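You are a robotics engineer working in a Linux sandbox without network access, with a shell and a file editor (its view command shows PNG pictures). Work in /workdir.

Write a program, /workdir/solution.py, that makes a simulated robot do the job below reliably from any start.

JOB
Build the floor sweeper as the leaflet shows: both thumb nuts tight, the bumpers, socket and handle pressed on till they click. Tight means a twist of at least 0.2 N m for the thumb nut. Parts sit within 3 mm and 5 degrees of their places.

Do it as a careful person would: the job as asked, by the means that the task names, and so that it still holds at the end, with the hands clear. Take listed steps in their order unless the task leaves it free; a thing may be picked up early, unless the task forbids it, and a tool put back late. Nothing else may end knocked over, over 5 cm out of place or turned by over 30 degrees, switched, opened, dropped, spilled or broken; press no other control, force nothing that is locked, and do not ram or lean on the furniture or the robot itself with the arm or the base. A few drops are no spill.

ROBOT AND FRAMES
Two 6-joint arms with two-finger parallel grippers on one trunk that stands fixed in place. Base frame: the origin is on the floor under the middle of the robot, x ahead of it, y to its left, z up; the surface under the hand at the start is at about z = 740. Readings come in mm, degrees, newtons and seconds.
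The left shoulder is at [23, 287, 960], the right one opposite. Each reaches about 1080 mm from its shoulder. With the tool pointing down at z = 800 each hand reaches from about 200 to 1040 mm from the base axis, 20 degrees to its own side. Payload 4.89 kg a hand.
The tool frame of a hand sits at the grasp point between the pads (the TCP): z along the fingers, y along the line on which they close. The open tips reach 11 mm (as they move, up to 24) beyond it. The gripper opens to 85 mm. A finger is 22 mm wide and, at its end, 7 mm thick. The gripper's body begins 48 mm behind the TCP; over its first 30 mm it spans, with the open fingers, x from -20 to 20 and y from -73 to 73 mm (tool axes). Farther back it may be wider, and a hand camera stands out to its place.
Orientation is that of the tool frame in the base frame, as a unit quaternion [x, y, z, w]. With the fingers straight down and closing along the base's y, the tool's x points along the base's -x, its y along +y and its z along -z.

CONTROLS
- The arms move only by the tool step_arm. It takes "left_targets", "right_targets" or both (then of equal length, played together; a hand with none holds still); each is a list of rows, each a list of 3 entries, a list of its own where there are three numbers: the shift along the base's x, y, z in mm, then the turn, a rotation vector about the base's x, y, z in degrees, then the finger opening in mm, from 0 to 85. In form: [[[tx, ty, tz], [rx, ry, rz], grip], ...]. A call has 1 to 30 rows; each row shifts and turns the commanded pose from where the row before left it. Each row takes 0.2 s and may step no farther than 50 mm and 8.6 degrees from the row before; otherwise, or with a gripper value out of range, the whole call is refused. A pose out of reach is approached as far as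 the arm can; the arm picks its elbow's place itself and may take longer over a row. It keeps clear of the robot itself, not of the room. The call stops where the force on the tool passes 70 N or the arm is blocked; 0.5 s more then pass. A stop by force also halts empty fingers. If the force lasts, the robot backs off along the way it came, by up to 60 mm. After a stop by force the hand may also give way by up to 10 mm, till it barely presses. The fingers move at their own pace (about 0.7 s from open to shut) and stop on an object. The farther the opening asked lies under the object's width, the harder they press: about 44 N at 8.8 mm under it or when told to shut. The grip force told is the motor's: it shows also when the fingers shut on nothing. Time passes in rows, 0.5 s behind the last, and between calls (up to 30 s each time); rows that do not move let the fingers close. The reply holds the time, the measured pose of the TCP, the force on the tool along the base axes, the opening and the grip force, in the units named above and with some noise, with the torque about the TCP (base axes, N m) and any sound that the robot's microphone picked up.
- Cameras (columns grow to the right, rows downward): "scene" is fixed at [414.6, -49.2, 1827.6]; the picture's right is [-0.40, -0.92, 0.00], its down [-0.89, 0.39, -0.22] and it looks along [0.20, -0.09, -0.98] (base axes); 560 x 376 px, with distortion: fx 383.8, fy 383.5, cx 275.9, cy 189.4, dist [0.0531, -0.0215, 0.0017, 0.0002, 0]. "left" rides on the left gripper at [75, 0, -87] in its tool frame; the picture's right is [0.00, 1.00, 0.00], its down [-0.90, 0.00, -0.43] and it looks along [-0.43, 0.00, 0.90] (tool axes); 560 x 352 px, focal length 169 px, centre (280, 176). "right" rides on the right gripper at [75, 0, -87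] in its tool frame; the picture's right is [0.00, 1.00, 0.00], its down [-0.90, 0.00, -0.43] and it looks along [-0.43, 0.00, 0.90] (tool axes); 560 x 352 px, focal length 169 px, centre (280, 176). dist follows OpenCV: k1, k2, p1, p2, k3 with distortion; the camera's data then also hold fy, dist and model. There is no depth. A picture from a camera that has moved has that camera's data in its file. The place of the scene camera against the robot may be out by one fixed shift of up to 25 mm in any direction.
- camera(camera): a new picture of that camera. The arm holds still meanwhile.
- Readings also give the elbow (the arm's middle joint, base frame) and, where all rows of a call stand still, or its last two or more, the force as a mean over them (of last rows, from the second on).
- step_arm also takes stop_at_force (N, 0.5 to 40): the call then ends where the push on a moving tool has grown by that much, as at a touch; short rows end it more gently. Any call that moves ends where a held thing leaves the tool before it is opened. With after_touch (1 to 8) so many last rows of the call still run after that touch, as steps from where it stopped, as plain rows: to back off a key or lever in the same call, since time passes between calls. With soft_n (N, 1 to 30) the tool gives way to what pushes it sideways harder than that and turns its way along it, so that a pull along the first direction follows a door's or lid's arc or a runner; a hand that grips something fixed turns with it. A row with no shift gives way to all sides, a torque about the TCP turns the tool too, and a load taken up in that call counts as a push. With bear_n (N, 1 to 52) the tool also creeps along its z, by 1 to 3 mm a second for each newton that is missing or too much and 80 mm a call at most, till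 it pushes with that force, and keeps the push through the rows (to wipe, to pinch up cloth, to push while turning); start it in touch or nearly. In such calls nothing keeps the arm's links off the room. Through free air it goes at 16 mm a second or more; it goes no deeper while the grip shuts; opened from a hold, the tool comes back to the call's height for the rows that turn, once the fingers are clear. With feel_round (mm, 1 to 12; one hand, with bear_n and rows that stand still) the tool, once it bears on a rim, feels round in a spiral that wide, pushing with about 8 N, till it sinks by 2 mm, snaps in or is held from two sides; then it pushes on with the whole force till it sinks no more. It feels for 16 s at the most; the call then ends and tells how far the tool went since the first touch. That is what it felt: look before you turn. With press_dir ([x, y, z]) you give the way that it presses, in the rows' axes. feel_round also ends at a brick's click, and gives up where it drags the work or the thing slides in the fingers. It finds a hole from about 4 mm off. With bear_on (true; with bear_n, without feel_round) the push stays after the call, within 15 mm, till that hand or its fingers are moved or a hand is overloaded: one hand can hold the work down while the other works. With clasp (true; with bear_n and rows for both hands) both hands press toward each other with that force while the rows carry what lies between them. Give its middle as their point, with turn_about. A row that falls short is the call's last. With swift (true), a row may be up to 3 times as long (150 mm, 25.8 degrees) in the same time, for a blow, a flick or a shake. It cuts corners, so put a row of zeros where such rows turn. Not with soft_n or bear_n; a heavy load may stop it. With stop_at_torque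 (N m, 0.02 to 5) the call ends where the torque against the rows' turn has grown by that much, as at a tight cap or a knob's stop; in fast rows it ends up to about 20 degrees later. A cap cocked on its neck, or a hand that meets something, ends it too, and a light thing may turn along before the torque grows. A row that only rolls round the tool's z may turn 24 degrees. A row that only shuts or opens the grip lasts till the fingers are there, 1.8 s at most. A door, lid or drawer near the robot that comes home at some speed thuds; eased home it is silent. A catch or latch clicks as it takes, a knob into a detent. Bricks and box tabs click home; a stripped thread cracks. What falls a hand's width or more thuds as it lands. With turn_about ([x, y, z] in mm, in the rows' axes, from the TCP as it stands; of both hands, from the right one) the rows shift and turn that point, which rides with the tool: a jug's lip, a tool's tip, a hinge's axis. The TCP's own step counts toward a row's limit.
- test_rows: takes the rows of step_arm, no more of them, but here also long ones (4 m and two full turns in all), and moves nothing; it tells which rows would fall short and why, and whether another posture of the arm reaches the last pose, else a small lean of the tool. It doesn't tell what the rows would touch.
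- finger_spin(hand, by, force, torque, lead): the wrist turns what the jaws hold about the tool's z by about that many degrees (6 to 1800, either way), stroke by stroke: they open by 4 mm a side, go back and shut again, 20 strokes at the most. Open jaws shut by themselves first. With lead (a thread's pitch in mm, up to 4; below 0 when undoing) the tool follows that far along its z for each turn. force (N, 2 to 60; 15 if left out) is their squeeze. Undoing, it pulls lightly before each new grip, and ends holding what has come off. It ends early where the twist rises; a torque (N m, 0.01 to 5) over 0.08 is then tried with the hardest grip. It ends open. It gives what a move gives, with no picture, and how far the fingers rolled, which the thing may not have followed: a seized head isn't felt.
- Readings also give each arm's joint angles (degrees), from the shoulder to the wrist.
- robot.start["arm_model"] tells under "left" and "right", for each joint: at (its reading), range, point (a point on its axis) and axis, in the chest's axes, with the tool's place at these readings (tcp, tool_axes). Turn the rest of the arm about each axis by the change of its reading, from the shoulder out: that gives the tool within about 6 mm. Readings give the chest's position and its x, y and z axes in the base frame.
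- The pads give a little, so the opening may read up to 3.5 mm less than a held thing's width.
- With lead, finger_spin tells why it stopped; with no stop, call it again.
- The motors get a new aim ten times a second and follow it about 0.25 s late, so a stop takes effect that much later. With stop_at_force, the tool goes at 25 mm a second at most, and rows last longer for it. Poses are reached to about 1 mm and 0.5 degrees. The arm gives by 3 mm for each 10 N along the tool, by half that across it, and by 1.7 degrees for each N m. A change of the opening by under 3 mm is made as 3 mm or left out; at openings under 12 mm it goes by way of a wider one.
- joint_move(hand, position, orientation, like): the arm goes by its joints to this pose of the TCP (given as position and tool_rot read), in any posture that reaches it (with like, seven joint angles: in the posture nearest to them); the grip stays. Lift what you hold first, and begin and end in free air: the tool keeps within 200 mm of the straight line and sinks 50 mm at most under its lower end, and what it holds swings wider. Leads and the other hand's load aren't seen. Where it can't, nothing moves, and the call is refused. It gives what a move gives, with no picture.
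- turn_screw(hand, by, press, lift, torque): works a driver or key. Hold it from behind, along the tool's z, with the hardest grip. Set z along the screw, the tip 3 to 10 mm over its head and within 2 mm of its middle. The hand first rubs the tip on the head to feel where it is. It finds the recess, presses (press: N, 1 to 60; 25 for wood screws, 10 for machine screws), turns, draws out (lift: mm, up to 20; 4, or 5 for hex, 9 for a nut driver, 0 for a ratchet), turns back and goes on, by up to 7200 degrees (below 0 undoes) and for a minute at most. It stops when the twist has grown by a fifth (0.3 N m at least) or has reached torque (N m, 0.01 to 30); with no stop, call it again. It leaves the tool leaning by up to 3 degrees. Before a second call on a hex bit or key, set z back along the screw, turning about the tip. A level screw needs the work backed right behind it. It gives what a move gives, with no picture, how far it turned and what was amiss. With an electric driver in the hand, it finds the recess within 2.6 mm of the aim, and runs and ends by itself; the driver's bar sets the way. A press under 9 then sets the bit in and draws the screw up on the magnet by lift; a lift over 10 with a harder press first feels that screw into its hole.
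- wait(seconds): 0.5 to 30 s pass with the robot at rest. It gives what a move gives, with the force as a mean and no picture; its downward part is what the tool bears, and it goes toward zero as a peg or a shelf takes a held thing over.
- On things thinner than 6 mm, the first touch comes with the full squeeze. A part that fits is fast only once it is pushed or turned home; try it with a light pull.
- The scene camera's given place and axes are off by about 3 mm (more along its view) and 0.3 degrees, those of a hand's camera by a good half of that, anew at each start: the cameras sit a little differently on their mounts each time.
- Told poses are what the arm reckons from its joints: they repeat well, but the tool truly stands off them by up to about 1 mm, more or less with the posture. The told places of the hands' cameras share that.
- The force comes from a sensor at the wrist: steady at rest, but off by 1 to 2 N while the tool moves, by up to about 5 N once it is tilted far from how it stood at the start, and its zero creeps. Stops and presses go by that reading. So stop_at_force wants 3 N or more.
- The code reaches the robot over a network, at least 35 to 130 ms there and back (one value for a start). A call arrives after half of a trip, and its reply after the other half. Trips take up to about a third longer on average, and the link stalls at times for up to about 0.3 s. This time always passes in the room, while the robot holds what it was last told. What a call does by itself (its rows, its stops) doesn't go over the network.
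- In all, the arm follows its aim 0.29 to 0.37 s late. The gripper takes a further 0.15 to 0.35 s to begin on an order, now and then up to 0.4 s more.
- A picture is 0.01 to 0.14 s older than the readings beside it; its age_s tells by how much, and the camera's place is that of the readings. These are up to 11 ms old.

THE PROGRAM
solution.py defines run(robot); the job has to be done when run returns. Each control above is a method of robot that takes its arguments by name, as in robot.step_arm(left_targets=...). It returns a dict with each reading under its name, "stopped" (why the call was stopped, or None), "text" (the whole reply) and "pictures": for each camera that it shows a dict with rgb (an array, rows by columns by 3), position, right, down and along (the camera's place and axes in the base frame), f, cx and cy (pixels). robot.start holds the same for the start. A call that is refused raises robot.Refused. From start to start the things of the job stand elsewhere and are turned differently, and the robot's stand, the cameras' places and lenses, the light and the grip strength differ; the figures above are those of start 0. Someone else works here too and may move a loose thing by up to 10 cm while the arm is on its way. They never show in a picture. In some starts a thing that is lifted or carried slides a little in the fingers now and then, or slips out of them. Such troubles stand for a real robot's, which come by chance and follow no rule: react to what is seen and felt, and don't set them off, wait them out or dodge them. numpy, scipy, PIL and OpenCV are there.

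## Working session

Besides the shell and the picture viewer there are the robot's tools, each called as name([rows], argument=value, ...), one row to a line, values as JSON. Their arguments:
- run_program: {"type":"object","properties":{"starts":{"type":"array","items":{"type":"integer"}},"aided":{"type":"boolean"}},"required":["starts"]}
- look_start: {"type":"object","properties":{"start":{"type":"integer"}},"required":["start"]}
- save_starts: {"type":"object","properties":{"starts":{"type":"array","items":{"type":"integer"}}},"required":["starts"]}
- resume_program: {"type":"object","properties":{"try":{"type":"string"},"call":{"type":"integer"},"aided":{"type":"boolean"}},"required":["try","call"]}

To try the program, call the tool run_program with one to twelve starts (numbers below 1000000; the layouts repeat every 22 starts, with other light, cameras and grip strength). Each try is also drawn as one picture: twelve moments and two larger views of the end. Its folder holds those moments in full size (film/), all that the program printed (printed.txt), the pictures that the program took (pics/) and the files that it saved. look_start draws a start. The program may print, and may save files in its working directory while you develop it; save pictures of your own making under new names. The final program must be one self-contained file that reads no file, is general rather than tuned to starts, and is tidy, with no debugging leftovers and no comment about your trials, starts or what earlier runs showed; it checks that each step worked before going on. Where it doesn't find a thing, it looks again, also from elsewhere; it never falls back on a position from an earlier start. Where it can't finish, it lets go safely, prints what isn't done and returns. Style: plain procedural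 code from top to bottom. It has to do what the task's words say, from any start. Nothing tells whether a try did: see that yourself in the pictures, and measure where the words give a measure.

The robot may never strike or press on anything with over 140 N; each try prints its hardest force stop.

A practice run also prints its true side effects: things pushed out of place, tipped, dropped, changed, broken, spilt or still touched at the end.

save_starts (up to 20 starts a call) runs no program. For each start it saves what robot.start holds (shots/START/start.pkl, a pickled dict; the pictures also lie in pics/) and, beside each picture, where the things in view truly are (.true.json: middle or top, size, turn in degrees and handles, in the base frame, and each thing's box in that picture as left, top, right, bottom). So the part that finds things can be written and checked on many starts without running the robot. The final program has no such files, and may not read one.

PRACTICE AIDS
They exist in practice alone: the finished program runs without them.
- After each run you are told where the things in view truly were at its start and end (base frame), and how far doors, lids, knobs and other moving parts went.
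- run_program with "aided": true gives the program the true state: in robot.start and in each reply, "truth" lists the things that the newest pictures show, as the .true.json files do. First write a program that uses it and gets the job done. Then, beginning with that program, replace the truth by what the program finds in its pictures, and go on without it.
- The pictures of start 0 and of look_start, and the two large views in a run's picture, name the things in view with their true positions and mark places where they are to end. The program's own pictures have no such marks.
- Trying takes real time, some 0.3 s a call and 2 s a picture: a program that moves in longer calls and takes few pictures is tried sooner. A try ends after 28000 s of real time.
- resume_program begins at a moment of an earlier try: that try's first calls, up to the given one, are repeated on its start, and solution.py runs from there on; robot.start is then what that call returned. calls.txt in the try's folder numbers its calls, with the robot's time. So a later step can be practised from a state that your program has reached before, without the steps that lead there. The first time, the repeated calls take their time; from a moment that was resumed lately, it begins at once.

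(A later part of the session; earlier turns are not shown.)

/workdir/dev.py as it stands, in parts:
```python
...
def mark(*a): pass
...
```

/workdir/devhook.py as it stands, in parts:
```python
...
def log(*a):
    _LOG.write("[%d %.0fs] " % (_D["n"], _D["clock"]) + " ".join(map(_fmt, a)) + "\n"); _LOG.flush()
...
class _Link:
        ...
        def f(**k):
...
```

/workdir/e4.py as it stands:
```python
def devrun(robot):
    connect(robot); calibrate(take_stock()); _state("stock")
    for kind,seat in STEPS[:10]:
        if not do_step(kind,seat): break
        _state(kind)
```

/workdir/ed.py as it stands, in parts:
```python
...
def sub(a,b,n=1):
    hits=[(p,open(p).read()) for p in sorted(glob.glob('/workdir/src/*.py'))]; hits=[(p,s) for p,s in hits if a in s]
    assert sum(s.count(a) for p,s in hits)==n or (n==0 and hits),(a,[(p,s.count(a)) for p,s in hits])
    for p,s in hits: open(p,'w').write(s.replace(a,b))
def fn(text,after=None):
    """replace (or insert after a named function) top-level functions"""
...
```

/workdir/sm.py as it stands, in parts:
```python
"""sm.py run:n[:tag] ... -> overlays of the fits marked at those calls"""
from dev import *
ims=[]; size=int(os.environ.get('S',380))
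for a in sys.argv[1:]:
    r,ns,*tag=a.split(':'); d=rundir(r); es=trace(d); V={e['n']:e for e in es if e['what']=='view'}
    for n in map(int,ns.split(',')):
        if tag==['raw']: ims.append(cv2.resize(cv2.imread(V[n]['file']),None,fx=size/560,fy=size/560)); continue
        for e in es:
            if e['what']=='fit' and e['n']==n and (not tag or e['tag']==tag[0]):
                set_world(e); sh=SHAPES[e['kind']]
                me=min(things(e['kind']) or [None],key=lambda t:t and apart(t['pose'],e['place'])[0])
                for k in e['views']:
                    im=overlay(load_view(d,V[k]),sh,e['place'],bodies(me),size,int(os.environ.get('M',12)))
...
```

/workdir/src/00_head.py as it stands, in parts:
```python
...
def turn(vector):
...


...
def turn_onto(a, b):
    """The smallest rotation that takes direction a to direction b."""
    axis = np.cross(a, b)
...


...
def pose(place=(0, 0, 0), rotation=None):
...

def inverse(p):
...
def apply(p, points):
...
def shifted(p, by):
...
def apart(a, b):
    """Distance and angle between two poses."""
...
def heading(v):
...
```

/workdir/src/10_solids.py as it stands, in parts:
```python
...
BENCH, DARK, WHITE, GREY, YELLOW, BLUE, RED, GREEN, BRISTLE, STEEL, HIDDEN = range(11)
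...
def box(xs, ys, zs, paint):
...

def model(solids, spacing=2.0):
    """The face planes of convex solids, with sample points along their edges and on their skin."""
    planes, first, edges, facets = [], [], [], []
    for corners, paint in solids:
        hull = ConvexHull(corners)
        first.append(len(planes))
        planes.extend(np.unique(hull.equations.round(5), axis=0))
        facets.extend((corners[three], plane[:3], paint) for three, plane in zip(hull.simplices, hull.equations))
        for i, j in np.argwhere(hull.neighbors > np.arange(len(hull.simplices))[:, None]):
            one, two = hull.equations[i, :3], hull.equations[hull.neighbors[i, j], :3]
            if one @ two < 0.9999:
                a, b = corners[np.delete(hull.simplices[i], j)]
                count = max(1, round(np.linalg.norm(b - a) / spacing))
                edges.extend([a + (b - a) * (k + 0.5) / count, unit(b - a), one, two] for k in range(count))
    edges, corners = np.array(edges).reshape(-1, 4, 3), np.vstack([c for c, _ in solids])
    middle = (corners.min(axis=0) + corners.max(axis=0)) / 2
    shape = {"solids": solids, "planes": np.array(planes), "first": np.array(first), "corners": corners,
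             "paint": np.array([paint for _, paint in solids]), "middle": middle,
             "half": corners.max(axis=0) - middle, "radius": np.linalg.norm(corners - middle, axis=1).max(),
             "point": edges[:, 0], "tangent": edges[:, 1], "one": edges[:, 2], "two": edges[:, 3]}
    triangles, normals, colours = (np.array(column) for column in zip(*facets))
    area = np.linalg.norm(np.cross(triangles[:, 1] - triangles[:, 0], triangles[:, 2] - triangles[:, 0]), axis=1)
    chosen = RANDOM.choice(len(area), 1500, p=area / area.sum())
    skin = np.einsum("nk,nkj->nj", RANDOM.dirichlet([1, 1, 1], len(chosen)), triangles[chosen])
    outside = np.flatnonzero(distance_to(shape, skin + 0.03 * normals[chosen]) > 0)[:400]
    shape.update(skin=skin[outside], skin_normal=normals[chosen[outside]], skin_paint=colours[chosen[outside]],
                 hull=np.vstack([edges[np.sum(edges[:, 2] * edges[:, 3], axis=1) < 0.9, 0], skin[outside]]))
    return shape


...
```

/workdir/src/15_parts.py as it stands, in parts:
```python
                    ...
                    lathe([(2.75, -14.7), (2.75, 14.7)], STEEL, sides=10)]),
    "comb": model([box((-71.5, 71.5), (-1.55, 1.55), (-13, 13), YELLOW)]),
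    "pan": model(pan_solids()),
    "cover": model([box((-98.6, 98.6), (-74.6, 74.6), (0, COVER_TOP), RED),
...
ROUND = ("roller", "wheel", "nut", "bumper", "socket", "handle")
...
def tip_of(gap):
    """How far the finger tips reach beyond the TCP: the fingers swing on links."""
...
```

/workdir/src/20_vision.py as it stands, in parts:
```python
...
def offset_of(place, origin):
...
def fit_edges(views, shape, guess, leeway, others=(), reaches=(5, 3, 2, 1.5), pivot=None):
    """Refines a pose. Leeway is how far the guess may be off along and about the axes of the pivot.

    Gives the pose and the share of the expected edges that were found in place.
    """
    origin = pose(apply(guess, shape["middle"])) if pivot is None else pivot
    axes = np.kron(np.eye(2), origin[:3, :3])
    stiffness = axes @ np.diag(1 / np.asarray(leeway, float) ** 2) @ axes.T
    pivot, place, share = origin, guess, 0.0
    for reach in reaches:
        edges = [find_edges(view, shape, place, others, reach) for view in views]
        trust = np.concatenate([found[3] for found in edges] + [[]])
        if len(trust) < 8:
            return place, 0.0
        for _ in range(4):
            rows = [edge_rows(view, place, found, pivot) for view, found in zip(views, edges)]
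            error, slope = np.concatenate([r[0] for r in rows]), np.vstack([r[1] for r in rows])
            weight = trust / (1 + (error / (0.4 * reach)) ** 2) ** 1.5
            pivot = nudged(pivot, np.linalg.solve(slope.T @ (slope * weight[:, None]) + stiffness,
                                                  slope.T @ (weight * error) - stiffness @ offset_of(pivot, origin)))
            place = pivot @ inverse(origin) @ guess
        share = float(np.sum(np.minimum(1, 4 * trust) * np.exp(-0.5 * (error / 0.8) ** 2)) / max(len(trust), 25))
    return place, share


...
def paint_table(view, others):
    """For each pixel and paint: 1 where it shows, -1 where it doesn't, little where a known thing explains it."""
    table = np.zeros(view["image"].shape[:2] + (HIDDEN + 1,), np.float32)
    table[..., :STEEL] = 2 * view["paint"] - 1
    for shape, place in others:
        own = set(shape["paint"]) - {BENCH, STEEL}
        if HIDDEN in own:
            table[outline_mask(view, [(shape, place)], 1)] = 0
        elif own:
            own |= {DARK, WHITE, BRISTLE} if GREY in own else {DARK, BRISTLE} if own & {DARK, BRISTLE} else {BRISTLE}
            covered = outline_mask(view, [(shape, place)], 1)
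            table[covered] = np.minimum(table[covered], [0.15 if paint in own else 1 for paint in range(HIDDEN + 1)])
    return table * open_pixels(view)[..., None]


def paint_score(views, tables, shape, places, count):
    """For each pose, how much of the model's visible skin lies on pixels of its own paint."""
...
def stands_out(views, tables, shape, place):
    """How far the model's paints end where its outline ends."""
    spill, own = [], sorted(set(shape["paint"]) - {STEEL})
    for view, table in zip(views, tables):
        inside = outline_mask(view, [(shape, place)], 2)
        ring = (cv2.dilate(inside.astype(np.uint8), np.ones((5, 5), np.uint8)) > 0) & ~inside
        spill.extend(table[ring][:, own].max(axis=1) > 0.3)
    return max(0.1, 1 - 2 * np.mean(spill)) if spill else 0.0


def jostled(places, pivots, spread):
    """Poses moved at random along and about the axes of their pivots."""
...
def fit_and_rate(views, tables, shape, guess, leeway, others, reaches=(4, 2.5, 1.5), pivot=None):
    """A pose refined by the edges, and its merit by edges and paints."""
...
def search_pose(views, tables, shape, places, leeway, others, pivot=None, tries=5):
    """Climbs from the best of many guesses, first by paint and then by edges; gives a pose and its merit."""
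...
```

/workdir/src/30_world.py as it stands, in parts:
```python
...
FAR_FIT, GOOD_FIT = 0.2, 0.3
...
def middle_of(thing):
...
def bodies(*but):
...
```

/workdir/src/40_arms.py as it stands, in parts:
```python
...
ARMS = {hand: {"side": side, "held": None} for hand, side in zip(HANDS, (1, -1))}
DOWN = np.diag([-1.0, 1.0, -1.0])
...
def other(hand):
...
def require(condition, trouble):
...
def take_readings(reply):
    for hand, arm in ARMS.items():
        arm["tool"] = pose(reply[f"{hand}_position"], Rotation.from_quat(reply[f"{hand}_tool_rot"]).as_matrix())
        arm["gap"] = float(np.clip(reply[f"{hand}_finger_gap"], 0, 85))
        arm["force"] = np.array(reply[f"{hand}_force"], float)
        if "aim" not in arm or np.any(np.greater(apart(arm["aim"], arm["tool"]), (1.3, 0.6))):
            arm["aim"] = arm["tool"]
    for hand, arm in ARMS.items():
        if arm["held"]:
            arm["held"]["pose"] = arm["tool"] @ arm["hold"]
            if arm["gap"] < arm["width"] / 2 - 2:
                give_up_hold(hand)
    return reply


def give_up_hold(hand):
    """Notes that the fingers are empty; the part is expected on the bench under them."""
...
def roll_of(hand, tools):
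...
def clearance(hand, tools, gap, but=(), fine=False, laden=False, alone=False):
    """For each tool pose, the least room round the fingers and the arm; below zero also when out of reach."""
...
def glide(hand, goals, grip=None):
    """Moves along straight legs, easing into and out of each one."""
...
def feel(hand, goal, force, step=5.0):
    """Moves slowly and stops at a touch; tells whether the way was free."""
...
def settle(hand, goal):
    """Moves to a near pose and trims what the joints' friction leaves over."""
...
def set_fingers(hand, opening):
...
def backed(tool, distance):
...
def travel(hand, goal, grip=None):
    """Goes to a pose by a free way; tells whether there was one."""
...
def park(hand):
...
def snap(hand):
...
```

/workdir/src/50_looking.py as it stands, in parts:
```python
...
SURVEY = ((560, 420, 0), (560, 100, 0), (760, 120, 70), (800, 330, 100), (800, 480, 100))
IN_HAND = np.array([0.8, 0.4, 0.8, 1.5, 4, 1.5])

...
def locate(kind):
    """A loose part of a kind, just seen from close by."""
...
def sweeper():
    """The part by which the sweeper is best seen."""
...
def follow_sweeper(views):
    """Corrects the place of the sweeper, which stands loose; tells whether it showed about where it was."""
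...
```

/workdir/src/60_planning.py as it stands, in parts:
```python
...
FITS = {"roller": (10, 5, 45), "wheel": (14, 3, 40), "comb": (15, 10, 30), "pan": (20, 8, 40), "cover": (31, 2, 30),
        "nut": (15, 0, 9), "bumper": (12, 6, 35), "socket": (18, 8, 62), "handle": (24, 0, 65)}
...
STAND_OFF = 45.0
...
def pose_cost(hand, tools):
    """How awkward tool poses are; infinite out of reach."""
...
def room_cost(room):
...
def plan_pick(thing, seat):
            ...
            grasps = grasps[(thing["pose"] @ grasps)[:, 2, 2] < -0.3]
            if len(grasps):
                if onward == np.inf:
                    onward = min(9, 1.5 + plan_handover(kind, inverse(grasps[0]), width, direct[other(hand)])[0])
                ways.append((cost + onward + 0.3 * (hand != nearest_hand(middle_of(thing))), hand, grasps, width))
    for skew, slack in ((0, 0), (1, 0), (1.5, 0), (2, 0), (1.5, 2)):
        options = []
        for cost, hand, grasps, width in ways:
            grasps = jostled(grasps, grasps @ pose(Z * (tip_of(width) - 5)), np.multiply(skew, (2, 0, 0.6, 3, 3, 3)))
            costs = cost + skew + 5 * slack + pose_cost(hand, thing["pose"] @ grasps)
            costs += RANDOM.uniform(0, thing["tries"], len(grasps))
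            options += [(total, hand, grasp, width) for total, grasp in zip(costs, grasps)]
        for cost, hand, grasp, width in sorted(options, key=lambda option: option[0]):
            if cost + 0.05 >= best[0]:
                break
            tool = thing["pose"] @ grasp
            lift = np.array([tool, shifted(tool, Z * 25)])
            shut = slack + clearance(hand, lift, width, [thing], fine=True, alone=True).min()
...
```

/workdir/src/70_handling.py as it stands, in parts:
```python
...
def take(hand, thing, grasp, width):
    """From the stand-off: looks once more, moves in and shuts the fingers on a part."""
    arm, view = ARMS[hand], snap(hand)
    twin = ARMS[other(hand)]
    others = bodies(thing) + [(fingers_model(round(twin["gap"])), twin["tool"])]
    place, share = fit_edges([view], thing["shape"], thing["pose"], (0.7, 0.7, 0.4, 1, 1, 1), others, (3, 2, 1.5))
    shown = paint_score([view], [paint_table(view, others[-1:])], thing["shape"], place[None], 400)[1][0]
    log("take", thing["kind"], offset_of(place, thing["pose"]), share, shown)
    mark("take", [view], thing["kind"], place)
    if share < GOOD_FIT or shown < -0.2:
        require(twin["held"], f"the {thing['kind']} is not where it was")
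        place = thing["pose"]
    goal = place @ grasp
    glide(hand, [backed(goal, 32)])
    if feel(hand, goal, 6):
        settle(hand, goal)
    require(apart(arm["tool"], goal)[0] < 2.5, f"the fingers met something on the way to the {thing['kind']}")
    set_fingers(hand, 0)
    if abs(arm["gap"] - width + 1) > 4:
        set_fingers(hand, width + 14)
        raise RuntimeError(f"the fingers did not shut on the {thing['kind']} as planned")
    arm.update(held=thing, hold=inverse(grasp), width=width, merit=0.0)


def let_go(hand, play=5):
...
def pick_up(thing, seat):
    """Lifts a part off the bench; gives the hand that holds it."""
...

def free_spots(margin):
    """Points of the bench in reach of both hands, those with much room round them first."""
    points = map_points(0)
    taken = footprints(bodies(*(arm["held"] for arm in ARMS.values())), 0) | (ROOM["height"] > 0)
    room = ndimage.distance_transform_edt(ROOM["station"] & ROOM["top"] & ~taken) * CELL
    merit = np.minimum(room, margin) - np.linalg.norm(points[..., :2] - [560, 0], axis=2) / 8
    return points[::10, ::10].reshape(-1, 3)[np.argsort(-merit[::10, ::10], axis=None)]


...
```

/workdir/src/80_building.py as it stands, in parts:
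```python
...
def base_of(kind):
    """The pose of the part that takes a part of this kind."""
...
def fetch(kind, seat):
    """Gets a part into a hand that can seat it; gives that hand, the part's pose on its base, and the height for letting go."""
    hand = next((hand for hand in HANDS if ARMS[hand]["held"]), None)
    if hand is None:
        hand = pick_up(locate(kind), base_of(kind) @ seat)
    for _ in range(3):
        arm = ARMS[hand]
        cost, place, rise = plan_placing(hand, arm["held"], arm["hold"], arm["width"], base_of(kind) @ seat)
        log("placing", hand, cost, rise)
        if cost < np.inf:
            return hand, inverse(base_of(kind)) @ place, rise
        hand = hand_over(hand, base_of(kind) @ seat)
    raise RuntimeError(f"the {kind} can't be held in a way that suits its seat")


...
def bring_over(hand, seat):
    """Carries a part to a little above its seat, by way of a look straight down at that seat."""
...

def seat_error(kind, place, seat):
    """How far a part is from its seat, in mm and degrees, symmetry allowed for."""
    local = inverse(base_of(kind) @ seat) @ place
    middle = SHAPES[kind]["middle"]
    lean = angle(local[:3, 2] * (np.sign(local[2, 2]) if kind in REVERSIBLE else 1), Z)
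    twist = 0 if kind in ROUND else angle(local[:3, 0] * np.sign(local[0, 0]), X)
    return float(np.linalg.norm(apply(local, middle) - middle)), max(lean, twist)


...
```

```bash
cd /workdir && W=170 ./lg 009_start4 214 257 all | grep -v -e view -e follow; S=300 C=5 python3 sm.py 009_start4:216,217,218,219,220,221,222,223,224,225,226,227,228,229,230,231,232,233:take 009_start4:216,217,218,219,220,229,230,231,232,233,234,235,236,237,238,239,240,245,251:hold
```

```text
[214 501s] hold wheel [-0.64 -0.83 0.5 -0.07 0.63 -0.27] 0.45 0.68 True
[214 501s] placing right inf None
[214 501s] handover 13 [505.29 -45. 827.6 ] [ 0.22 0.82 -0.53] [-0.49 -0.73 -0.48]
[215 510s] . step right 30 0.00 p (788.20 -87.40 943.40) F (0.60 -0.70 1.60) T (0.09 0.18 0.02) gap 37.20 40.60 
[216 517s] . step right 30 0.00 p (540.20 -49.70 940.30) F (-1.80 -0.50 0.40) T (-0.03 -0.01 -0.24) gap 37.20 41.00 
[217 521s] . step right 17 0.00 p (505.50 -44.00 827.90) F (-1.80 -0.60 -0.50) T (0.05 -0.02 -0.22) gap 37.20 40.50 
[218 521s] hold wheel [-0.24 -0.48 0.49 0.17 0.33 -0.03] 0.68 0.77 True
[219 528s] . step left 30 24.60 p (523.80 111.40 886.50) F (-2.00 1.30 2.10) T (0.12 -0.35 0.25) gap 24.80 0.10 
[220 531s] . step left 12 24.60 p (547.10 28.80 849.50) F (-2.60 1.70 2.80) T (0.20 -0.43 0.34) gap 24.80 0.00 
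[221 531s] take wheel [-0.15 -0.01 0.03 0.4 0.23 0.23] 0.84 0.64
[222 532s] . step left 2 24.60 p (540.40 18.90 843.90) F (-1.80 1.90 2.60) T (0.18 -0.36 0.31) gap 24.80 0.20 
[223 534s] . step left 7 24.60 {'stop_at_force': 6} p (524.70 -4.40 827.90) F (-1.80 1.20 2.70) T (0.24 -0.36 0.26) gap 24.80 0.00 
[224 535s] . step left 2 24.60 p (524.80 -4.20 828.10) F (-2.00 1.60 2.70) T (0.21 -0.36 0.31) gap 24.80 0.00 
[225 536s] . step left 2 24.60 p (524.80 -4.30 828.20) F (-2.50 1.50 3.00) T (0.24 -0.43 0.34) gap 24.80 0.00 
[226 538s] . step left 2 24.60 p (524.80 -4.20 828.10) F (-2.40 1.40 2.50) T (0.19 -0.39 0.32) gap 24.80 0.00 
[227 540s] . step left 3 0.00 p (524.80 -4.30 828.30) F (-2.70 1.10 4.10) T (0.25 -0.40 0.31) gap 12.00 40.80 
[228 541s] . step right 3 48.00 p (505.60 -44.00 827.90) F (-2.00 0.00 0.50) T (-0.07 -0.03 -0.29) gap 48.80 0.10 
[229 543s] . step right 3 48.00 p (495.40 -80.50 852.20) F (-1.70 -0.50 0.20) T (0.02 0.03 -0.24) gap 48.80 0.00 
[230 543s] hold wheel [-0.41 0.04 -0.02 -0.09 -0. 0.08] 0.80 0.86 True
[230 543s] placing left 0.84 2.00
[231 550s] . step right 30 48.00 p (402.40 -549.70 1085.00) F (-0.50 0.80 0.20) T (-0.11 -0.07 -0.04) gap 48.80 0.10 
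[232 551s] . step right 5 48.00 p (400.50 -561.10 1089.50) F (0.10 0.80 0.00) T (-0.09 0.03 -0.03) gap 48.80 0.00 
[233 552s] . step right 2 48.00 p (399.90 -559.80 1090.70) F (-0.20 0.00 -0.10) T (0.00 -0.01 -0.04) gap 48.80 0.00 
[234 557s] . step left 18 0.00 p (586.00 155.10 849.00) F (-0.10 -0.60 0.30) T (0.06 -0.05 0.00) gap 12.00 40.40 
[235 557s] hold wheel [-0.27 -0.23 -0.06 0.36 -0. -0.47] 0.80 0.89 True
[236 564s] . step left 30 0.00 p (631.00 173.30 834.90) F (-0.20 -1.40 -0.50) T (0.14 -0.04 0.00) gap 12.00 41.50 
[237 568s] . step left 15 0.00 p (644.10 178.00 830.70) F (0.30 -0.70 -0.60) T (0.05 0.03 -0.01) gap 12.00 40.60 
[238 570s] . step left 5 0.00 {'stop_at_force': 5} p (643.90 177.80 810.80) F (0.20 -1.30 -0.30) T (0.16 0.03 0.00) gap 12.00 40.40 
[239 570s] hold search 0.28 0.49
[239 570s] hold wheel [-1.15 0.66 1.42 -8.9 0.05 1.17] 0.28 0.49 True
[240 571s] . step left 3 0.00 p (647.60 179.90 810.60) F (-0.20 -0.90 -0.50) T (0.08 -0.02 -0.03) gap 12.00 41.00 
[241 572s] . step left 2 0.00 p (647.90 180.50 809.10) F (-0.30 -0.40 0.10) T (0.04 -0.06 -0.01) gap 12.00 40.90 
[242 574s] . step left 2 0.00 p (646.10 180.00 809.00) F (0.00 -0.50 0.50) T (0.05 -0.02 -0.02) gap 12.00 41.10 
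[243 576s] . step left 6 0.00 {'stop_at_force': 6} p (647.40 179.90 799.30) F (0.90 -3.40 0.20) T (0.01 -0.06 -0.04) gap 12.00 40.70 stopped in row 6 (left hand): TOUCH t
[243 576s] lowered wheel 0 False 6.78 2.00 [ 0.9 -3.4 0.2]
[244 577s] . step left 2 0.00 p (646.20 180.50 811.70) F (0.10 -0.90 -1.10) T (0.10 0.02 -0.04) gap 12.00 40.30 
[245 577s] hold search 0.40 0.60
[245 577s] hold wheel [-0.13 -0.33 -0.06 0.77 -0.08 -0.6 ] 0.28 0.40 False
[246 578s] . step left 2 0.00 p (646.50 181.10 810.40) F (0.20 -0.60 -0.10) T (0.05 0.01 -0.03) gap 12.00 40.70 
[247 579s] . step left 2 0.00 p (646.20 180.60 809.10) F (0.10 -0.60 -0.20) T (0.06 0.00 -0.02) gap 12.00 40.80 
[248 581s] . step left 2 0.00 p (646.60 181.30 809.10) F (-0.50 -1.00 0.10) T (0.10 -0.08 -0.03) gap 12.00 40.70 
[249 582s] . step left 6 0.00 {'stop_at_force': 6} p (647.40 180.80 800.90) F (-0.20 -1.10 -0.10) T (0.06 -0.09 -0.02) gap 12.00 40.70 stopped in row 6 (left hand): TOUCH
[249 582s] lowered wheel 1 False 8.21 2.00 [-0.2 -1.1 -0.1]
[250 584s] . step left 2 0.00 p (646.70 181.40 812.00) F (0.40 -0.80 -1.20) T (0.09 0.06 -0.06) gap 12.00 40.30 
[251 584s] hold search 0.35 0.62
[251 584s] hold wheel [-4.27 -1.22 12.66 1.97 -0.21 -1.59] 0.28 0.62 True
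[252 585s] . step left 2 0.00 p (646.20 183.90 822.50) F (0.10 -0.70 -0.50) T (0.07 0.02 -0.04) gap 12.00 41.10 
[253 586s] . step left 2 0.00 p (647.40 184.20 821.40) F (-0.10 -0.80 -0.20) T (0.08 -0.02 -0.04) gap 12.00 40.90 
[254 587s] . step left 2 0.00 p (647.50 184.40 822.30) F (-0.10 -0.60 -0.50) T (0.05 -0.03 -0.02) gap 12.00 40.50 
[255 589s] . step left 6 0.00 {'stop_at_force': 6} p (647.10 184.20 807.40) F (0.00 -0.20 0.10) T (0.01 -0.02 -0.01) gap 12.00 40.70 
[255 589s] lowered wheel 2 True 2.28 2.00 [ 0. -0.2 0.1]
[256 591s] . step left 3 17.60 p (647.10 184.30 807.40) F (-0.20 -0.70 0.50) T (0.07 -0.02 -0.02) gap 17.60 0.00 
[257 592s] . step left 3 17.60 p (651.70 185.10 841.80) F (0.50 -1.10 -0.20) T (0.14 0.06 -0.05) gap 17.60 0.10 
```

```bash
cd /workdir && python3 - <<'E'
from ed import *
sub('def model(solids, spacing=2.0):','def model(solids, spacing=2.0, least=1):')
sub('count = max(1, round(np.linalg.norm(b - a) / spacing))','count = max(least, round(np.linalg.norm(b - a) / spacing))')
sub('''    "comb": model([box((-71.5, 71.5), (-1.55, 1.55), (-13, 13), YELLOW)]),
''','''    "comb": model([box((-71.5, 71.5), (-1.55, 1.55), (-3, 13), YELLOW), box((-62, 62), (-1.55, 1.55), (-13, -3), HIDDEN)]
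                  + [box((s * 62, s * 71.5), (-1.55, 1.55), (-13, -3), YELLOW) for s in (-1, 1)], 3.0, 5),
''')
sub('''        share = float(np.sum(np.minimum(1, 4 * trust) * np.exp(-0.5 * (error / 0.8) ** 2)) / max(len(trust), 25))''',
'''        facing = np.vstack([found[1] for found in edges]) ** 2
        in_place = np.minimum(1, 4 * trust) * np.exp(-0.5 * (error / 0.8) ** 2)
        share = float(np.mean(in_place @ facing / np.maximum(facing.sum(axis=0), 6)))''')
sub('''    Gives the pose and the share of the expected edges that were found in place.''','''    Gives the pose and the share of the expected edges that were found in place, upright and level ones counting alike.''')
sub('''        own = set(shape["paint"]) - {BENCH, STEEL}
        if HIDDEN in own:''','''        own = set(shape["paint"]) - {BENCH, STEEL, HIDDEN}
        if HIDDEN in shape["paint"] and YELLOW not in own:''')
sub('sorted(set(shape["paint"]) - {STEEL})','sorted(set(shape["paint"]) - {STEEL, HIDDEN})')
sub('IN_HAND = np.array([0.8, 0.4, 0.8, 1.5, 4, 1.5])','''ROUND_PINCH = np.array([0.8, 0.3, 0.8, 1.2, 3, 1.2])
FLAT_PINCH = np.array([0.8, 0.05, 0.8, 0.02, 1.5, 0.02])''')
fn('''
def check_hold(hand, view, thorough=True):
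    """Measures how a part sits in the fingers; keeps the old measure unless this one is clearer or it has slid."""
    arm = ARMS[hand]
    thing, leeway = arm["held"], FLAT_PINCH if arm["width"] < 15 else ROUND_PINCH
    shape, others, pads = thing["shape"], bodies(thing), backed(arm["tool"], 6 - tip_of(arm["gap"]))
    tables = [paint_table(view, [])]
    unmoved = fit_and_rate([view], tables, shape, thing["pose"], leeway / 10, others, (1.5,), pads)[1]
    found = [fit_and_rate([view], tables, shape, thing["pose"], leeway, others, pivot=pads)]
    if thorough and found[0][1] < 0.7 * max(arm["merit"], 0.7):
        for spread in (3, 7):
            guesses = jostled(np.tile(thing["pose"], (800, 1, 1)), pads, spread * leeway)
            found.append(search_pose([view], tables, shape, guesses, 1.5 * leeway, others, pads, 3))
    place, merit = thing["pose"], 0.0
    for slid, clearness in found:
        if thing["kind"] in ROUND:
            slid = pose(slid[:3, 3], turn_onto(thing["pose"][:3, 2], slid[:3, 2]) @ thing["pose"][:3, :3])
        far, turned = apart(slid @ inverse(thing["pose"]) @ pads, pads)
        clearness /= 1 + (far / 14) ** 2 + (turned / 45) ** 2
        if clearness > merit + 0.1:
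            place, merit = slid, clearness
    log("hold", thing["kind"], offset_of(inverse(arm["tool"]) @ place, arm["hold"]), unmoved, [f[1] for f in found], merit > max(GOOD_FIT, min(arm["merit"], unmoved + 0.2)))
    mark("hold", [view], thing["kind"], place)
    if merit < 0.1 and arm["gap"] < 1:
        give_up_hold(hand)
    if merit > max(GOOD_FIT, min(arm["merit"], unmoved + 0.2)):
        arm["hold"], arm["merit"], thing["pose"] = inverse(arm["tool"]) @ place, merit, place


def sight_seat(hand):
    """Measures the held part and the sweeper in one picture."""
    view = snap(hand)
    check_hold(hand, view, thorough=False)
    return follow_sweeper([view])


def over_seat(hand, seat, height=0):
    """The tool pose in which the held part is that high over its seat."""
    arm = ARMS[hand]
    return shifted(base_of(arm["held"]["kind"]) @ seat @ inverse(arm["hold"]), Z * height)


def height_over(hand, seat):
    thing = ARMS[hand]["held"]
    return thing["pose"][2, 3] - (base_of(thing["kind"]) @ seat)[2, 3]


def way_in(kind, seat, rise):
    """The poses by which a part enters its seat. A comb, whose slots have no lead at their ends, goes in slanting."""
    if kind != "comb":
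        return [shifted(seat, Z * (FITS[kind][0] + 3)), shifted(seat, Z * (rise or -1.5))]
    slanting = [seat @ pose(at, turn(Y * 3.5)) for at in ((-1.5, 0, 22), (-1.5, 0, 10.5), (2.5, 0, 10.5))]
    return slanting + [seat @ pose((1.5, 0, min(rise, 8)))]


def lower_in(hand, seat, rise, enough):
    """Lowers a held part into its seat, feeling for the way in, till it is low enough."""
    kind = ARMS[hand]["held"]["kind"]
    entry = FITS[kind][0]
    feel(hand, over_seat(hand, seat, entry + 6), 5)
    for attempt in range(6):
        sight_seat(hand)
        aside = turn(Z * 137 * attempt) @ X * 0.8 * np.sqrt(attempt)
        first, *rest = (shifted(over_seat(hand, stage), aside) for stage in way_in(kind, seat, rise))
        settle(hand, first)
        for stage in rest:
            if not feel(hand, stage, 7, 3) and ARMS[hand]["tool"][2, 3] > stage[2, 3] + 2:
                break
        log("lowered", kind, attempt, offset_of(inverse(base_of(kind)) @ ARMS[hand]["held"]["pose"], seat), rise, ARMS[hand]["force"])
        if height_over(hand, seat) < enough:
            return
        glide(hand, [shifted(ARMS[hand]["aim"], Z * max(3, entry + 6 - height_over(hand, seat)))])
    raise RuntimeError(f"the {kind} does not go into its seat")


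def check_seated(hand, thing, seat):
    """Feels whether a part is down in its place, and counts it as built if it is."""
    kind = thing["kind"]
    thing["pose"] = base_of(kind) @ seat
    proud = touch_top(hand, thing)
    glide(hand, [shifted(ARMS[hand]["aim"], Z * 25)])
    log("SEATED?", kind, proud)
    require(abs(proud) < 2.2, f"the {kind} does not sit in its place")
    thing["state"] = "built"


def lay_in(kind, seat):
    hand, seat, rise = fetch(kind, seat)
    thing = ARMS[hand]["held"]
    bring_over(hand, seat)
    lower_in(hand, seat, rise, min(rise + 3, 10))
    let_go(hand)
    glide(hand, [backed(ARMS[hand]["aim"], 35)])
    check_seated(hand, thing, seat)


def put_down(hand):
    """Lays a held part on a free spot of the bench."""
    over_bare_bench(hand)
    feel(hand, shifted(ARMS[hand]["aim"], -Z * 45), 4)
    let_go(hand, 14)
    glide(hand, [backed(ARMS[hand]["aim"], STAND_OFF)])
''')
fn('''
def over_bare_bench(hand):
    """Carries a part to a little above a free spot, the tool leaning as it does."""
    arm = ARMS[hand]
    lowest = apply(arm["held"]["pose"], arm["held"]["shape"]["corners"])[:, 2].min()
    foot = inverse(pose([*middle_of(arm["held"])[:2], lowest - 35])) @ arm["tool"]
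    goals = (pose(spot, turn(Z * yaw)) @ foot for spot in free_spots(arm["held"]["shape"]["radius"] + 50)[:40]
             for yaw in (0, 45, -45, 90, -90, 180))
    roomy = (goal for goal in goals if clearance(hand, goal[None], arm["gap"], laden=True)[0] > 20)
    require(any(travel(hand, goal) for goal in itertools.islice(roomy, 3)), "no way leads to a free spot")
''',after='free_spots')
fn('''
def touch_top(hand, thing):
    """Sets the shut fingers on top of a part; gives how much higher it stands than its pose says."""
    arm, top = ARMS[hand], apply(thing["pose"], thing["shape"]["corners"])[:, 2].max()
    tools = np.array([pose([*middle_of(thing)[:2], top + tip_of(0)], turn(Z * yaw) @ DOWN)
                      for yaw in heading(sweeper()["pose"][:3, 0]) + np.arange(0, 360, 30)])
    room = [clearance(hand, tool[None], 0, [thing], fine=True)[0] for tool in tools]
    turning = np.abs(roll_of(hand, tools) - roll_of(hand, arm["tool"][None]))
    tool = tools[np.argmin(pose_cost(hand, tools) + room_cost(np.array(room)) + turning / 200)]
    require(travel(hand, shifted(tool, Z * 18), 0), f"no way leads to the top of the {thing['kind']}")
    set_fingers(hand, 0)
    feel(hand, shifted(tool, -Z * 5), 4, 2.5)
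    return arm["tool"][2, 3] - tool[2, 3]
''',after='seat_error')
sub('''        hand = pick_up(locate(kind), base_of(kind) @ seat)
''','''        hand = pick_up(locate(kind), base_of(kind) @ seat)
    else:
        park(other(hand))
        over_bare_bench(hand)
        check_hold(hand, snap(hand))
''')
sub('''    place, share = fit_edges([view], thing["shape"], thing["pose"], (0.7, 0.7, 0.4, 1, 1, 1), others, (3, 2, 1.5))
    shown = paint_score([view], [paint_table(view, others[-1:])], thing["shape"], place[None], 400)[1][0]
    log("take", thing["kind"], offset_of(place, thing["pose"]), share, shown)
''','''    place, merit = fit_and_rate([view], [paint_table(view, others[-1:])], thing["shape"], thing["pose"],
                                (0.7, 0.7, 0.4, 0.6, 0.6, 0.6), others, (3, 2, 1.5))
    log("take", thing["kind"], offset_of(place, thing["pose"]), merit)
''')
sub('    if share < GOOD_FIT or shown < -0.2:','    if merit < FAR_FIT:')
sub('''            grasps = jostled(grasps, grasps @ pose(Z * (tip_of(width) - 5)), np.multiply(skew, (2, 0, 0.6, 3, 3, 3)))
''','''            spread = skew * 2.5 * (FLAT_PINCH if width < 15 else ROUND_PINCH) * [1, 0, 0.3, 1, 0.4, 1]
            grasps = jostled(grasps, grasps @ pose(Z * (tip_of(width) - 5)), spread)
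''')
sub('arm["gap"] < arm["width"] / 2 - 2','arm["gap"] < arm["width"] / 3')
sub('''    if merit < 0.1 and arm["gap"] < 1:
        give_up_hold(hand)
''','')
E
python3 build.py dev e4.py
```

```text
1867 lines
```

run_program(starts=[2,5,8,12,19,20], aided=true)

```text
start 2: the program ran to its end; ended at 342 s after 188 calls; force stops 0; side effects: fs brush is still touched; picture: runs/010_start2/film.png
truly, at the start (base frame, mm): sweeper chassis middle [645.0, -90.0, 768.0], turned -90.0 degrees; brush roller middle [512.0, -186.0, 758.0], turned -104.0 degrees; drive wheel middle [587.0, -293.0, 766.0], turned 128.0 degrees; drive wheel middle [767.0, -406.0, 766.0], turned 105.0 degrees; drive wheel middle [856.0, -389.0, 754.0], turned -148.0 degrees; drive wheel middle [673.0, -453.0, 754.0], turned -99.0 degrees; brush comb middle [645.0, -345.0, 761.0], turned -90.0 degrees; dust pan middle [747.0, 217.0, 756.0], turned -89.0 degrees; brush comb middle [692.0, -345.0, 761.0], turned -90.0 degrees; dust pan middle [820.0, 214.0, 756.0], turned -94.0 degrees; sweeper cover middle [559.0, 242.0, 757.0], turned 79.0 degrees; thumb nut middle [680.0, 87.0, 747.0], turned -133.0 degrees; corner bumper middle [834.0, -137.0, 747.0], turned 101.0 degrees; thumb nut middle [750.0, 93.0, 747.0], turned 74.0 degrees; corner bumper middle [767.0, -225.0, 751.0], turned -160.0 degrees; handle socket middle [913.0, 186.0, 752.0], turned -168.0 degrees
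truly, at the end (base frame, mm): sweeper chassis middle [654.0, -89.0, 768.0], turned -94.0 degrees; brush roller middle [654.0, -94.0, 777.0], turned -93.0 degrees; drive wheel middle [587.0, -293.0, 766.0], turned 128.0 degrees; drive wheel middle [767.0, -406.0, 766.0], turned 105.0 degrees; drive wheel middle [856.0, -389.0, 754.0], turned -148.0 degrees; drive wheel middle [673.0, -453.0, 754.0], turned -99.0 degrees; brush comb middle [645.0, -345.0, 761.0], turned -90.0 degrees; dust pan middle [747.0, 217.0, 756.0], turned -89.0 degrees; brush comb middle [692.0, -345.0, 761.0], turned -90.0 degrees; dust pan middle [820.0, 214.0, 756.0], turned -94.0 degrees; sweeper cover middle [559.0, 242.0, 757.0], turned 79.0 degrees; thumb nut middle [680.0, 87.0, 747.0], turned -133.0 degrees; corner bumper middle [834.0, -137.0, 747.0], turned 101.0 degrees; thumb nut middle [750.0, 93.0, 747.0], turned 74.0 degrees; corner bumper middle [767.0, -225.0, 751.0], turned -160.0 degrees; telescopic handle middle [812.0, -411.0, 853.0], turned -90.0 degrees
roller: the roller does not go into its seat
roller: the roller does not go into its seat
roller: the roller does not go into its seat
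calls 188 clock 341.6 real 588 cpu 105

start 5: the program ran to its end; ended at 954 s after 434 calls; force stops 0; side effects: none; picture: runs/010_start5/film.png
truly, at the start (base frame, mm): sweeper chassis middle [581.0, 90.0, 768.0], turned -97.0 degrees; brush roller middle [439.0, -179.0, 758.0], turned 25.0 degrees; drive wheel middle [733.0, -210.0, 766.0], turned 155.0 degrees; drive wheel middle [843.0, -268.0, 754.0], turned 65.0 degrees; drive wheel middle [551.0, -215.0, 766.0], turned 104.0 degrees; drive wheel middle [610.0, -305.0, 754.0], turned 54.0 degrees; brush comb middle [595.0, -195.0, 761.0], turned -90.0 degrees; dust pan middle [642.0, 392.0, 756.0], turned 114.0 degrees; brush comb middle [642.0, -195.0, 761.0], turned -90.0 degrees; dust pan middle [855.0, 366.0, 756.0], turned -179.0 degrees; sweeper cover middle [460.0, 405.0, 757.0], turned -88.0 degrees; thumb nut middle [704.0, 244.0, 747.0], turned -16.0 degrees; corner bumper middle [414.0, 142.0, 747.0], turned -105.0 degrees; thumb nut middle [715.0, -74.0, 747.0], turned 81.0 degrees; corner bumper middle [776.0, 66.0, 747.0], turned 34.0 degrees; handle socket middle [725.0, 67.0, 771.0], turned -95.0 degrees
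truly, at the end (base frame, mm): sweeper chassis middle [581.0, 87.0, 768.0], turned -96.0 degrees; brush roller middle [581.0, 86.0, 759.0], turned 84.0 degrees; drive wheel middle [630.0, 167.0, 759.0], turned 83.0 degrees; drive wheel middle [532.0, 9.0, 759.0], turned -97.0 degrees; drive wheel middle [551.0, 176.0, 759.0], turned 84.0 degrees; drive wheel middle [611.0, -1.0, 759.0], turned 83.0 degrees; brush comb middle [606.0, 86.0, 771.0], turned 84.0 degrees; dust pan middle [642.0, 392.0, 756.0], turned 114.0 degrees; brush comb middle [556.0, 90.0, 765.0], turned -96.0 degrees; dust pan middle [855.0, 366.0, 756.0], turned -179.0 degrees; sweeper cover middle [460.0, 405.0, 757.0], turned -88.0 degrees; thumb nut middle [704.0, 244.0, 747.0], turned -16.0 degrees; corner bumper middle [414.0, 142.0, 747.0], turned -105.0 degrees; thumb nut middle [715.0, -74.0, 747.0], turned 81.0 degrees; corner bumper middle [776.0, 66.0, 747.0], turned 34.0 degrees; handle socket middle [725.0, 67.0, 771.0], turned -95.0 degrees
wheel: the wheel is no longer in the fingers
comb: the comb is not where it was
comb: the comb does not sit in its place
comb: the comb is not where it was
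comb: no comb was found
calls 434 clock 953.8 real 1366 cpu 177

start 8: the program ran to its end; ended at 954 s after 433 calls; force stops 0; side effects: none; picture: runs/010_start8/film.png
truly, at the start (base frame, mm): sweeper chassis middle [606.0, -20.0, 768.0], turned 179.0 degrees; brush roller middle [642.0, -184.0, 758.0], turned -154.0 degrees; drive wheel middle [736.0, -200.0, 769.0], turned -66.0 degrees; drive wheel middle [543.0, -279.0, 757.0], turned 21.0 degrees; drive wheel middle [1011.0, -239.0, 755.0], turned -71.0 degrees; drive wheel middle [959.0, -325.0, 754.0], turned -86.0 degrees; brush comb middle [661.0, -294.0, 761.0], turned -66.0 degrees; dust pan middle [825.0, 233.0, 756.0], turned -79.0 degrees; brush comb middle [704.0, -275.0, 761.0], turned -66.0 degrees; dust pan middle [951.0, 362.0, 756.0], turned 140.0 degrees; sweeper cover middle [618.0, 229.0, 757.0], turned 43.0 degrees; thumb nut middle [908.0, 150.0, 752.0], turned 61.0 degrees; corner bumper middle [948.0, 257.0, 747.0], turned -14.0 degrees; thumb nut middle [782.0, 129.0, 747.0], turned 175.0 degrees; corner bumper middle [816.0, -44.0, 747.0], turned -36.0 degrees; handle socket middle [809.0, 55.0, 752.0], turned -155.0 degrees
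truly, at the end (base frame, mm): sweeper chassis middle [602.0, -20.0, 768.0], turned 179.0 degrees; sweeper cover middle [602.0, -20.0, 783.0], turned -1.0 degrees; thumb nut middle [908.0, 150.0, 752.0], turned 61.0 degrees; corner bumper middle [948.0, 257.0, 747.0], turned -14.0 degrees; thumb nut middle [782.0, 129.0, 747.0], turned 175.0 degrees; corner bumper middle [816.0, -44.0, 747.0], turned -36.0 degrees; handle socket middle [809.0, 55.0, 752.0], turned -155.0 degrees; telescopic handle middle [840.0, -286.0, 853.0], turned -66.0 degrees; sweeper parts holder middle [711.0, -272.0, 756.0], turned -66.0 degrees; sweeper parts holder middle [894.0, 18.0, 750.0], turned -86.0 degrees
wheel: the fingers can't get at the wheel
wheel: the fingers can't get at the wheel
pan: the fingers met something on the way to the pan
calls 433 clock 954.0 real 1336 cpu 163

start 12: the program ran to its end; ended at 1271 s after 631 calls; force stops 0; side effects: fs cover is still touched; picture: runs/010_start12/film.png
truly, at the start (base frame, mm): sweeper chassis middle [530.0, -28.0, 768.0], turned -3.0 degrees; brush roller middle [414.0, -397.0, 758.0], turned -115.0 degrees; drive wheel middle [412.0, -265.0, 754.0], turned 0.0 degrees; drive wheel middle [734.0, -482.0, 754.0], turned -102.0 degrees; drive wheel middle [652.0, -396.0, 766.0], turned 125.0 degrees; drive wheel middle [692.0, -454.0, 754.0], turned 147.0 degrees; brush comb middle [548.0, -334.0, 761.0], turned -87.0 degrees; dust pan middle [741.0, 205.0, 756.0], turned -88.0 degrees; brush comb middle [595.0, -331.0, 761.0], turned -87.0 degrees; dust pan middle [892.0, 243.0, 756.0], turned -153.0 degrees; sweeper cover middle [495.0, 184.0, 757.0], turned 178.0 degrees; thumb nut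 middle [620.0, -183.0, 747.0], turned -131.0 degrees; corner bumper middle [713.0, -177.0, 747.0], turned 120.0 degrees; thumb nut middle [723.0, 32.0, 747.0], turned -60.0 degrees; corner bumper middle [778.0, -7.0, 755.0], turned 92.0 degrees; handle socket middle [947.0, -356.0, 752.0], turned -143.0 degrees
truly, at the end (base frame, mm): sweeper chassis middle [528.0, -29.0, 768.0], turned -3.0 degrees; brush roller middle [529.0, -29.0, 759.0], turned 177.0 degrees; drive wheel middle [442.0, -64.0, 759.0], turned 177.0 degrees; drive wheel middle [447.0, 15.0, 759.0], turned 177.0 degrees; brush comb middle [527.0, -54.0, 765.0], turned -3.0 degrees; dust pan middle [525.0, -79.0, 763.0], turned -4.0 degrees; brush comb middle [525.0, -4.0, 765.0], turned -3.0 degrees; dust pan middle [531.0, 21.0, 763.0], turned 177.0 degrees; sweeper cover middle [576.0, -64.0, 830.0], turned 128.0 degrees; thumb nut middle [620.0, -183.0, 747.0], turned -131.0 degrees; corner bumper middle [713.0, -177.0, 747.0], turned 120.0 degrees; thumb nut middle [723.0, 32.0, 747.0], turned -60.0 degrees; corner bumper middle [778.0, -7.0, 755.0], turned 92.0 degrees; handle socket middle [947.0, -356.0, 752.0], turned -143.0 degrees; telescopic handle middle [719.0, -390.0, 853.0], turned -87.0 degrees; sweeper parts holder middle [798.0, -64.0, 750.0], turned -89.0 degrees
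roller: the roller does not go into its seat
roller: the roller does not go into its seat
pan: the pan is no longer in the fingers
cover: the cover does not go into its seat
cover: the cover does not go into its seat
cover: no way leads to the seat of the cover
calls 631 clock 1271.1 real 1821 cpu 195

start 19: the program ran to its end; ended at 996 s after 512 calls; force stops 0; side effects: fs cover is still touched; picture: runs/010_start19/film.png
truly, at the start (base frame, mm): sweeper chassis middle [645.0, 60.0, 768.0], turned -90.0 degrees; brush roller middle [450.0, -146.0, 763.0], turned 142.0 degrees; drive wheel middle [771.0, -296.0, 758.0], turned 154.0 degrees; drive wheel middle [517.0, -49.0, 754.0], turned -31.0 degrees; drive wheel middle [743.0, -157.0, 769.0], turned -97.0 degrees; drive wheel middle [671.0, -251.0, 766.0], turned -155.0 degrees; brush comb middle [571.0, -193.0, 761.0], turned -97.0 degrees; dust pan middle [772.0, 342.0, 756.0], turned -71.0 degrees; brush comb middle [618.0, -198.0, 761.0], turned -97.0 degrees; dust pan middle [878.0, 352.0, 756.0], turned 108.0 degrees; sweeper cover middle [596.0, 316.0, 757.0], turned 24.0 degrees; thumb nut middle [764.0, 219.0, 747.0], turned -77.0 degrees; corner bumper middle [823.0, 107.0, 755.0], turned -104.0 degrees; thumb nut middle [818.0, 28.0, 755.0], turned 46.0 degrees; corner bumper middle [509.0, 106.0, 747.0], turned -33.0 degrees; handle socket middle [747.0, 19.0, 752.0], turned 91.0 degrees
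truly, at the end (base frame, mm): sweeper chassis middle [644.0, 60.0, 768.0], turned -90.0 degrees; brush roller middle [644.0, 60.0, 759.0], turned -90.0 degrees; drive wheel middle [685.0, -24.0, 759.0], turned -90.0 degrees; drive wheel middle [605.0, -24.0, 759.0], turned -90.0 degrees; brush comb middle [619.0, 56.0, 765.0], turned -90.0 degrees; dust pan middle [593.0, 59.0, 763.0], turned -90.0 degrees; dust pan middle [695.0, 61.0, 763.0], turned 91.0 degrees; sweeper cover middle [646.0, 59.0, 820.0], turned 90.0 degrees; thumb nut middle [764.0, 219.0, 747.0], turned -77.0 degrees; corner bumper middle [823.0, 107.0, 755.0], turned -104.0 degrees; thumb nut middle [818.0, 28.0, 755.0], turned 46.0 degrees; corner bumper middle [509.0, 106.0, 747.0], turned -33.0 degrees; handle socket middle [747.0, 19.0, 752.0], turned 91.0 degrees; telescopic handle middle [729.0, -278.0, 853.0], turned -97.0 degrees; sweeper parts holder middle [806.0, 53.0, 750.0], turned -90.0 degrees; sweeper parts holder middle [626.0, -199.0, 756.0], turned -97.0 degrees
comb: the comb is not where it was
comb: the comb is not where it was
cover: the cover does not go into its seat
cover: the cover does not go into its seat
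cover: the cover does not go into its seat
calls 512 clock 996.1 real 1491 cpu 155

start 20: the program ran to its end; ended at 752 s after 328 calls; force stops 0; side effects: none; picture: runs/010_start20/film.png
truly, at the start (base frame, mm): sweeper chassis middle [483.0, 83.0, 768.0], turned 49.0 degrees; brush roller middle [509.0, -244.0, 758.0], turned -64.0 degrees; drive wheel middle [858.0, -322.0, 754.0], turned 158.0 degrees; drive wheel middle [738.0, -269.0, 766.0], turned -37.0 degrees; drive wheel middle [920.0, -256.0, 754.0], turned 62.0 degrees; drive wheel middle [645.0, -304.0, 754.0], turned -151.0 degrees; brush comb middle [645.0, -195.0, 761.0], turned -90.0 degrees; dust pan middle [692.0, 317.0, 756.0], turned -81.0 degrees; brush comb middle [692.0, -195.0, 761.0], turned -90.0 degrees; dust pan middle [896.0, 378.0, 756.0], turned -95.0 degrees; sweeper cover middle [524.0, 368.0, 757.0], turned 75.0 degrees; thumb nut middle [659.0, 111.0, 747.0], turned 93.0 degrees; corner bumper middle [835.0, 187.0, 747.0], turned 94.0 degrees; thumb nut middle [751.0, 32.0, 752.0], turned -114.0 degrees; corner bumper middle [508.0, -111.0, 747.0], turned 26.0 degrees; handle socket middle [881.0, -187.0, 752.0], turned -160.0 degrees
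truly, at the end (base frame, mm): sweeper chassis middle [484.0, 84.0, 768.0], turned 49.0 degrees; brush roller middle [484.0, 83.0, 759.0], turned 49.0 degrees; drive wheel middle [569.0, 120.0, 759.0], turned -131.0 degrees; drive wheel middle [398.0, 47.0, 759.0], turned -131.0 degrees; drive wheel middle [510.0, 173.0, 759.0], turned -131.0 degrees; drive wheel middle [458.0, -6.0, 759.0], turned -131.0 degrees; brush comb middle [499.0, 63.0, 765.0], turned -131.0 degrees; dust pan middle [692.0, 317.0, 756.0], turned -81.0 degrees; brush comb middle [462.0, 96.0, 765.0], turned -131.0 degrees; dust pan middle [896.0, 378.0, 756.0], turned -95.0 degrees; sweeper cover middle [524.0, 368.0, 757.0], turned 75.0 degrees; thumb nut middle [659.0, 111.0, 747.0], turned 93.0 degrees; corner bumper middle [835.0, 187.0, 747.0], turned 94.0 degrees; thumb nut middle [751.0, 32.0, 752.0], turned -114.0 degrees; corner bumper middle [508.0, -111.0, 747.0], turned 26.0 degrees; handle socket middle [881.0, -187.0, 752.0], turned -160.0 degrees
comb: the comb is not where it was
comb: the comb does not sit in its place
comb: the fingers can't get at the comb
calls 328 clock 751.6 real 1106 cpu 138
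```

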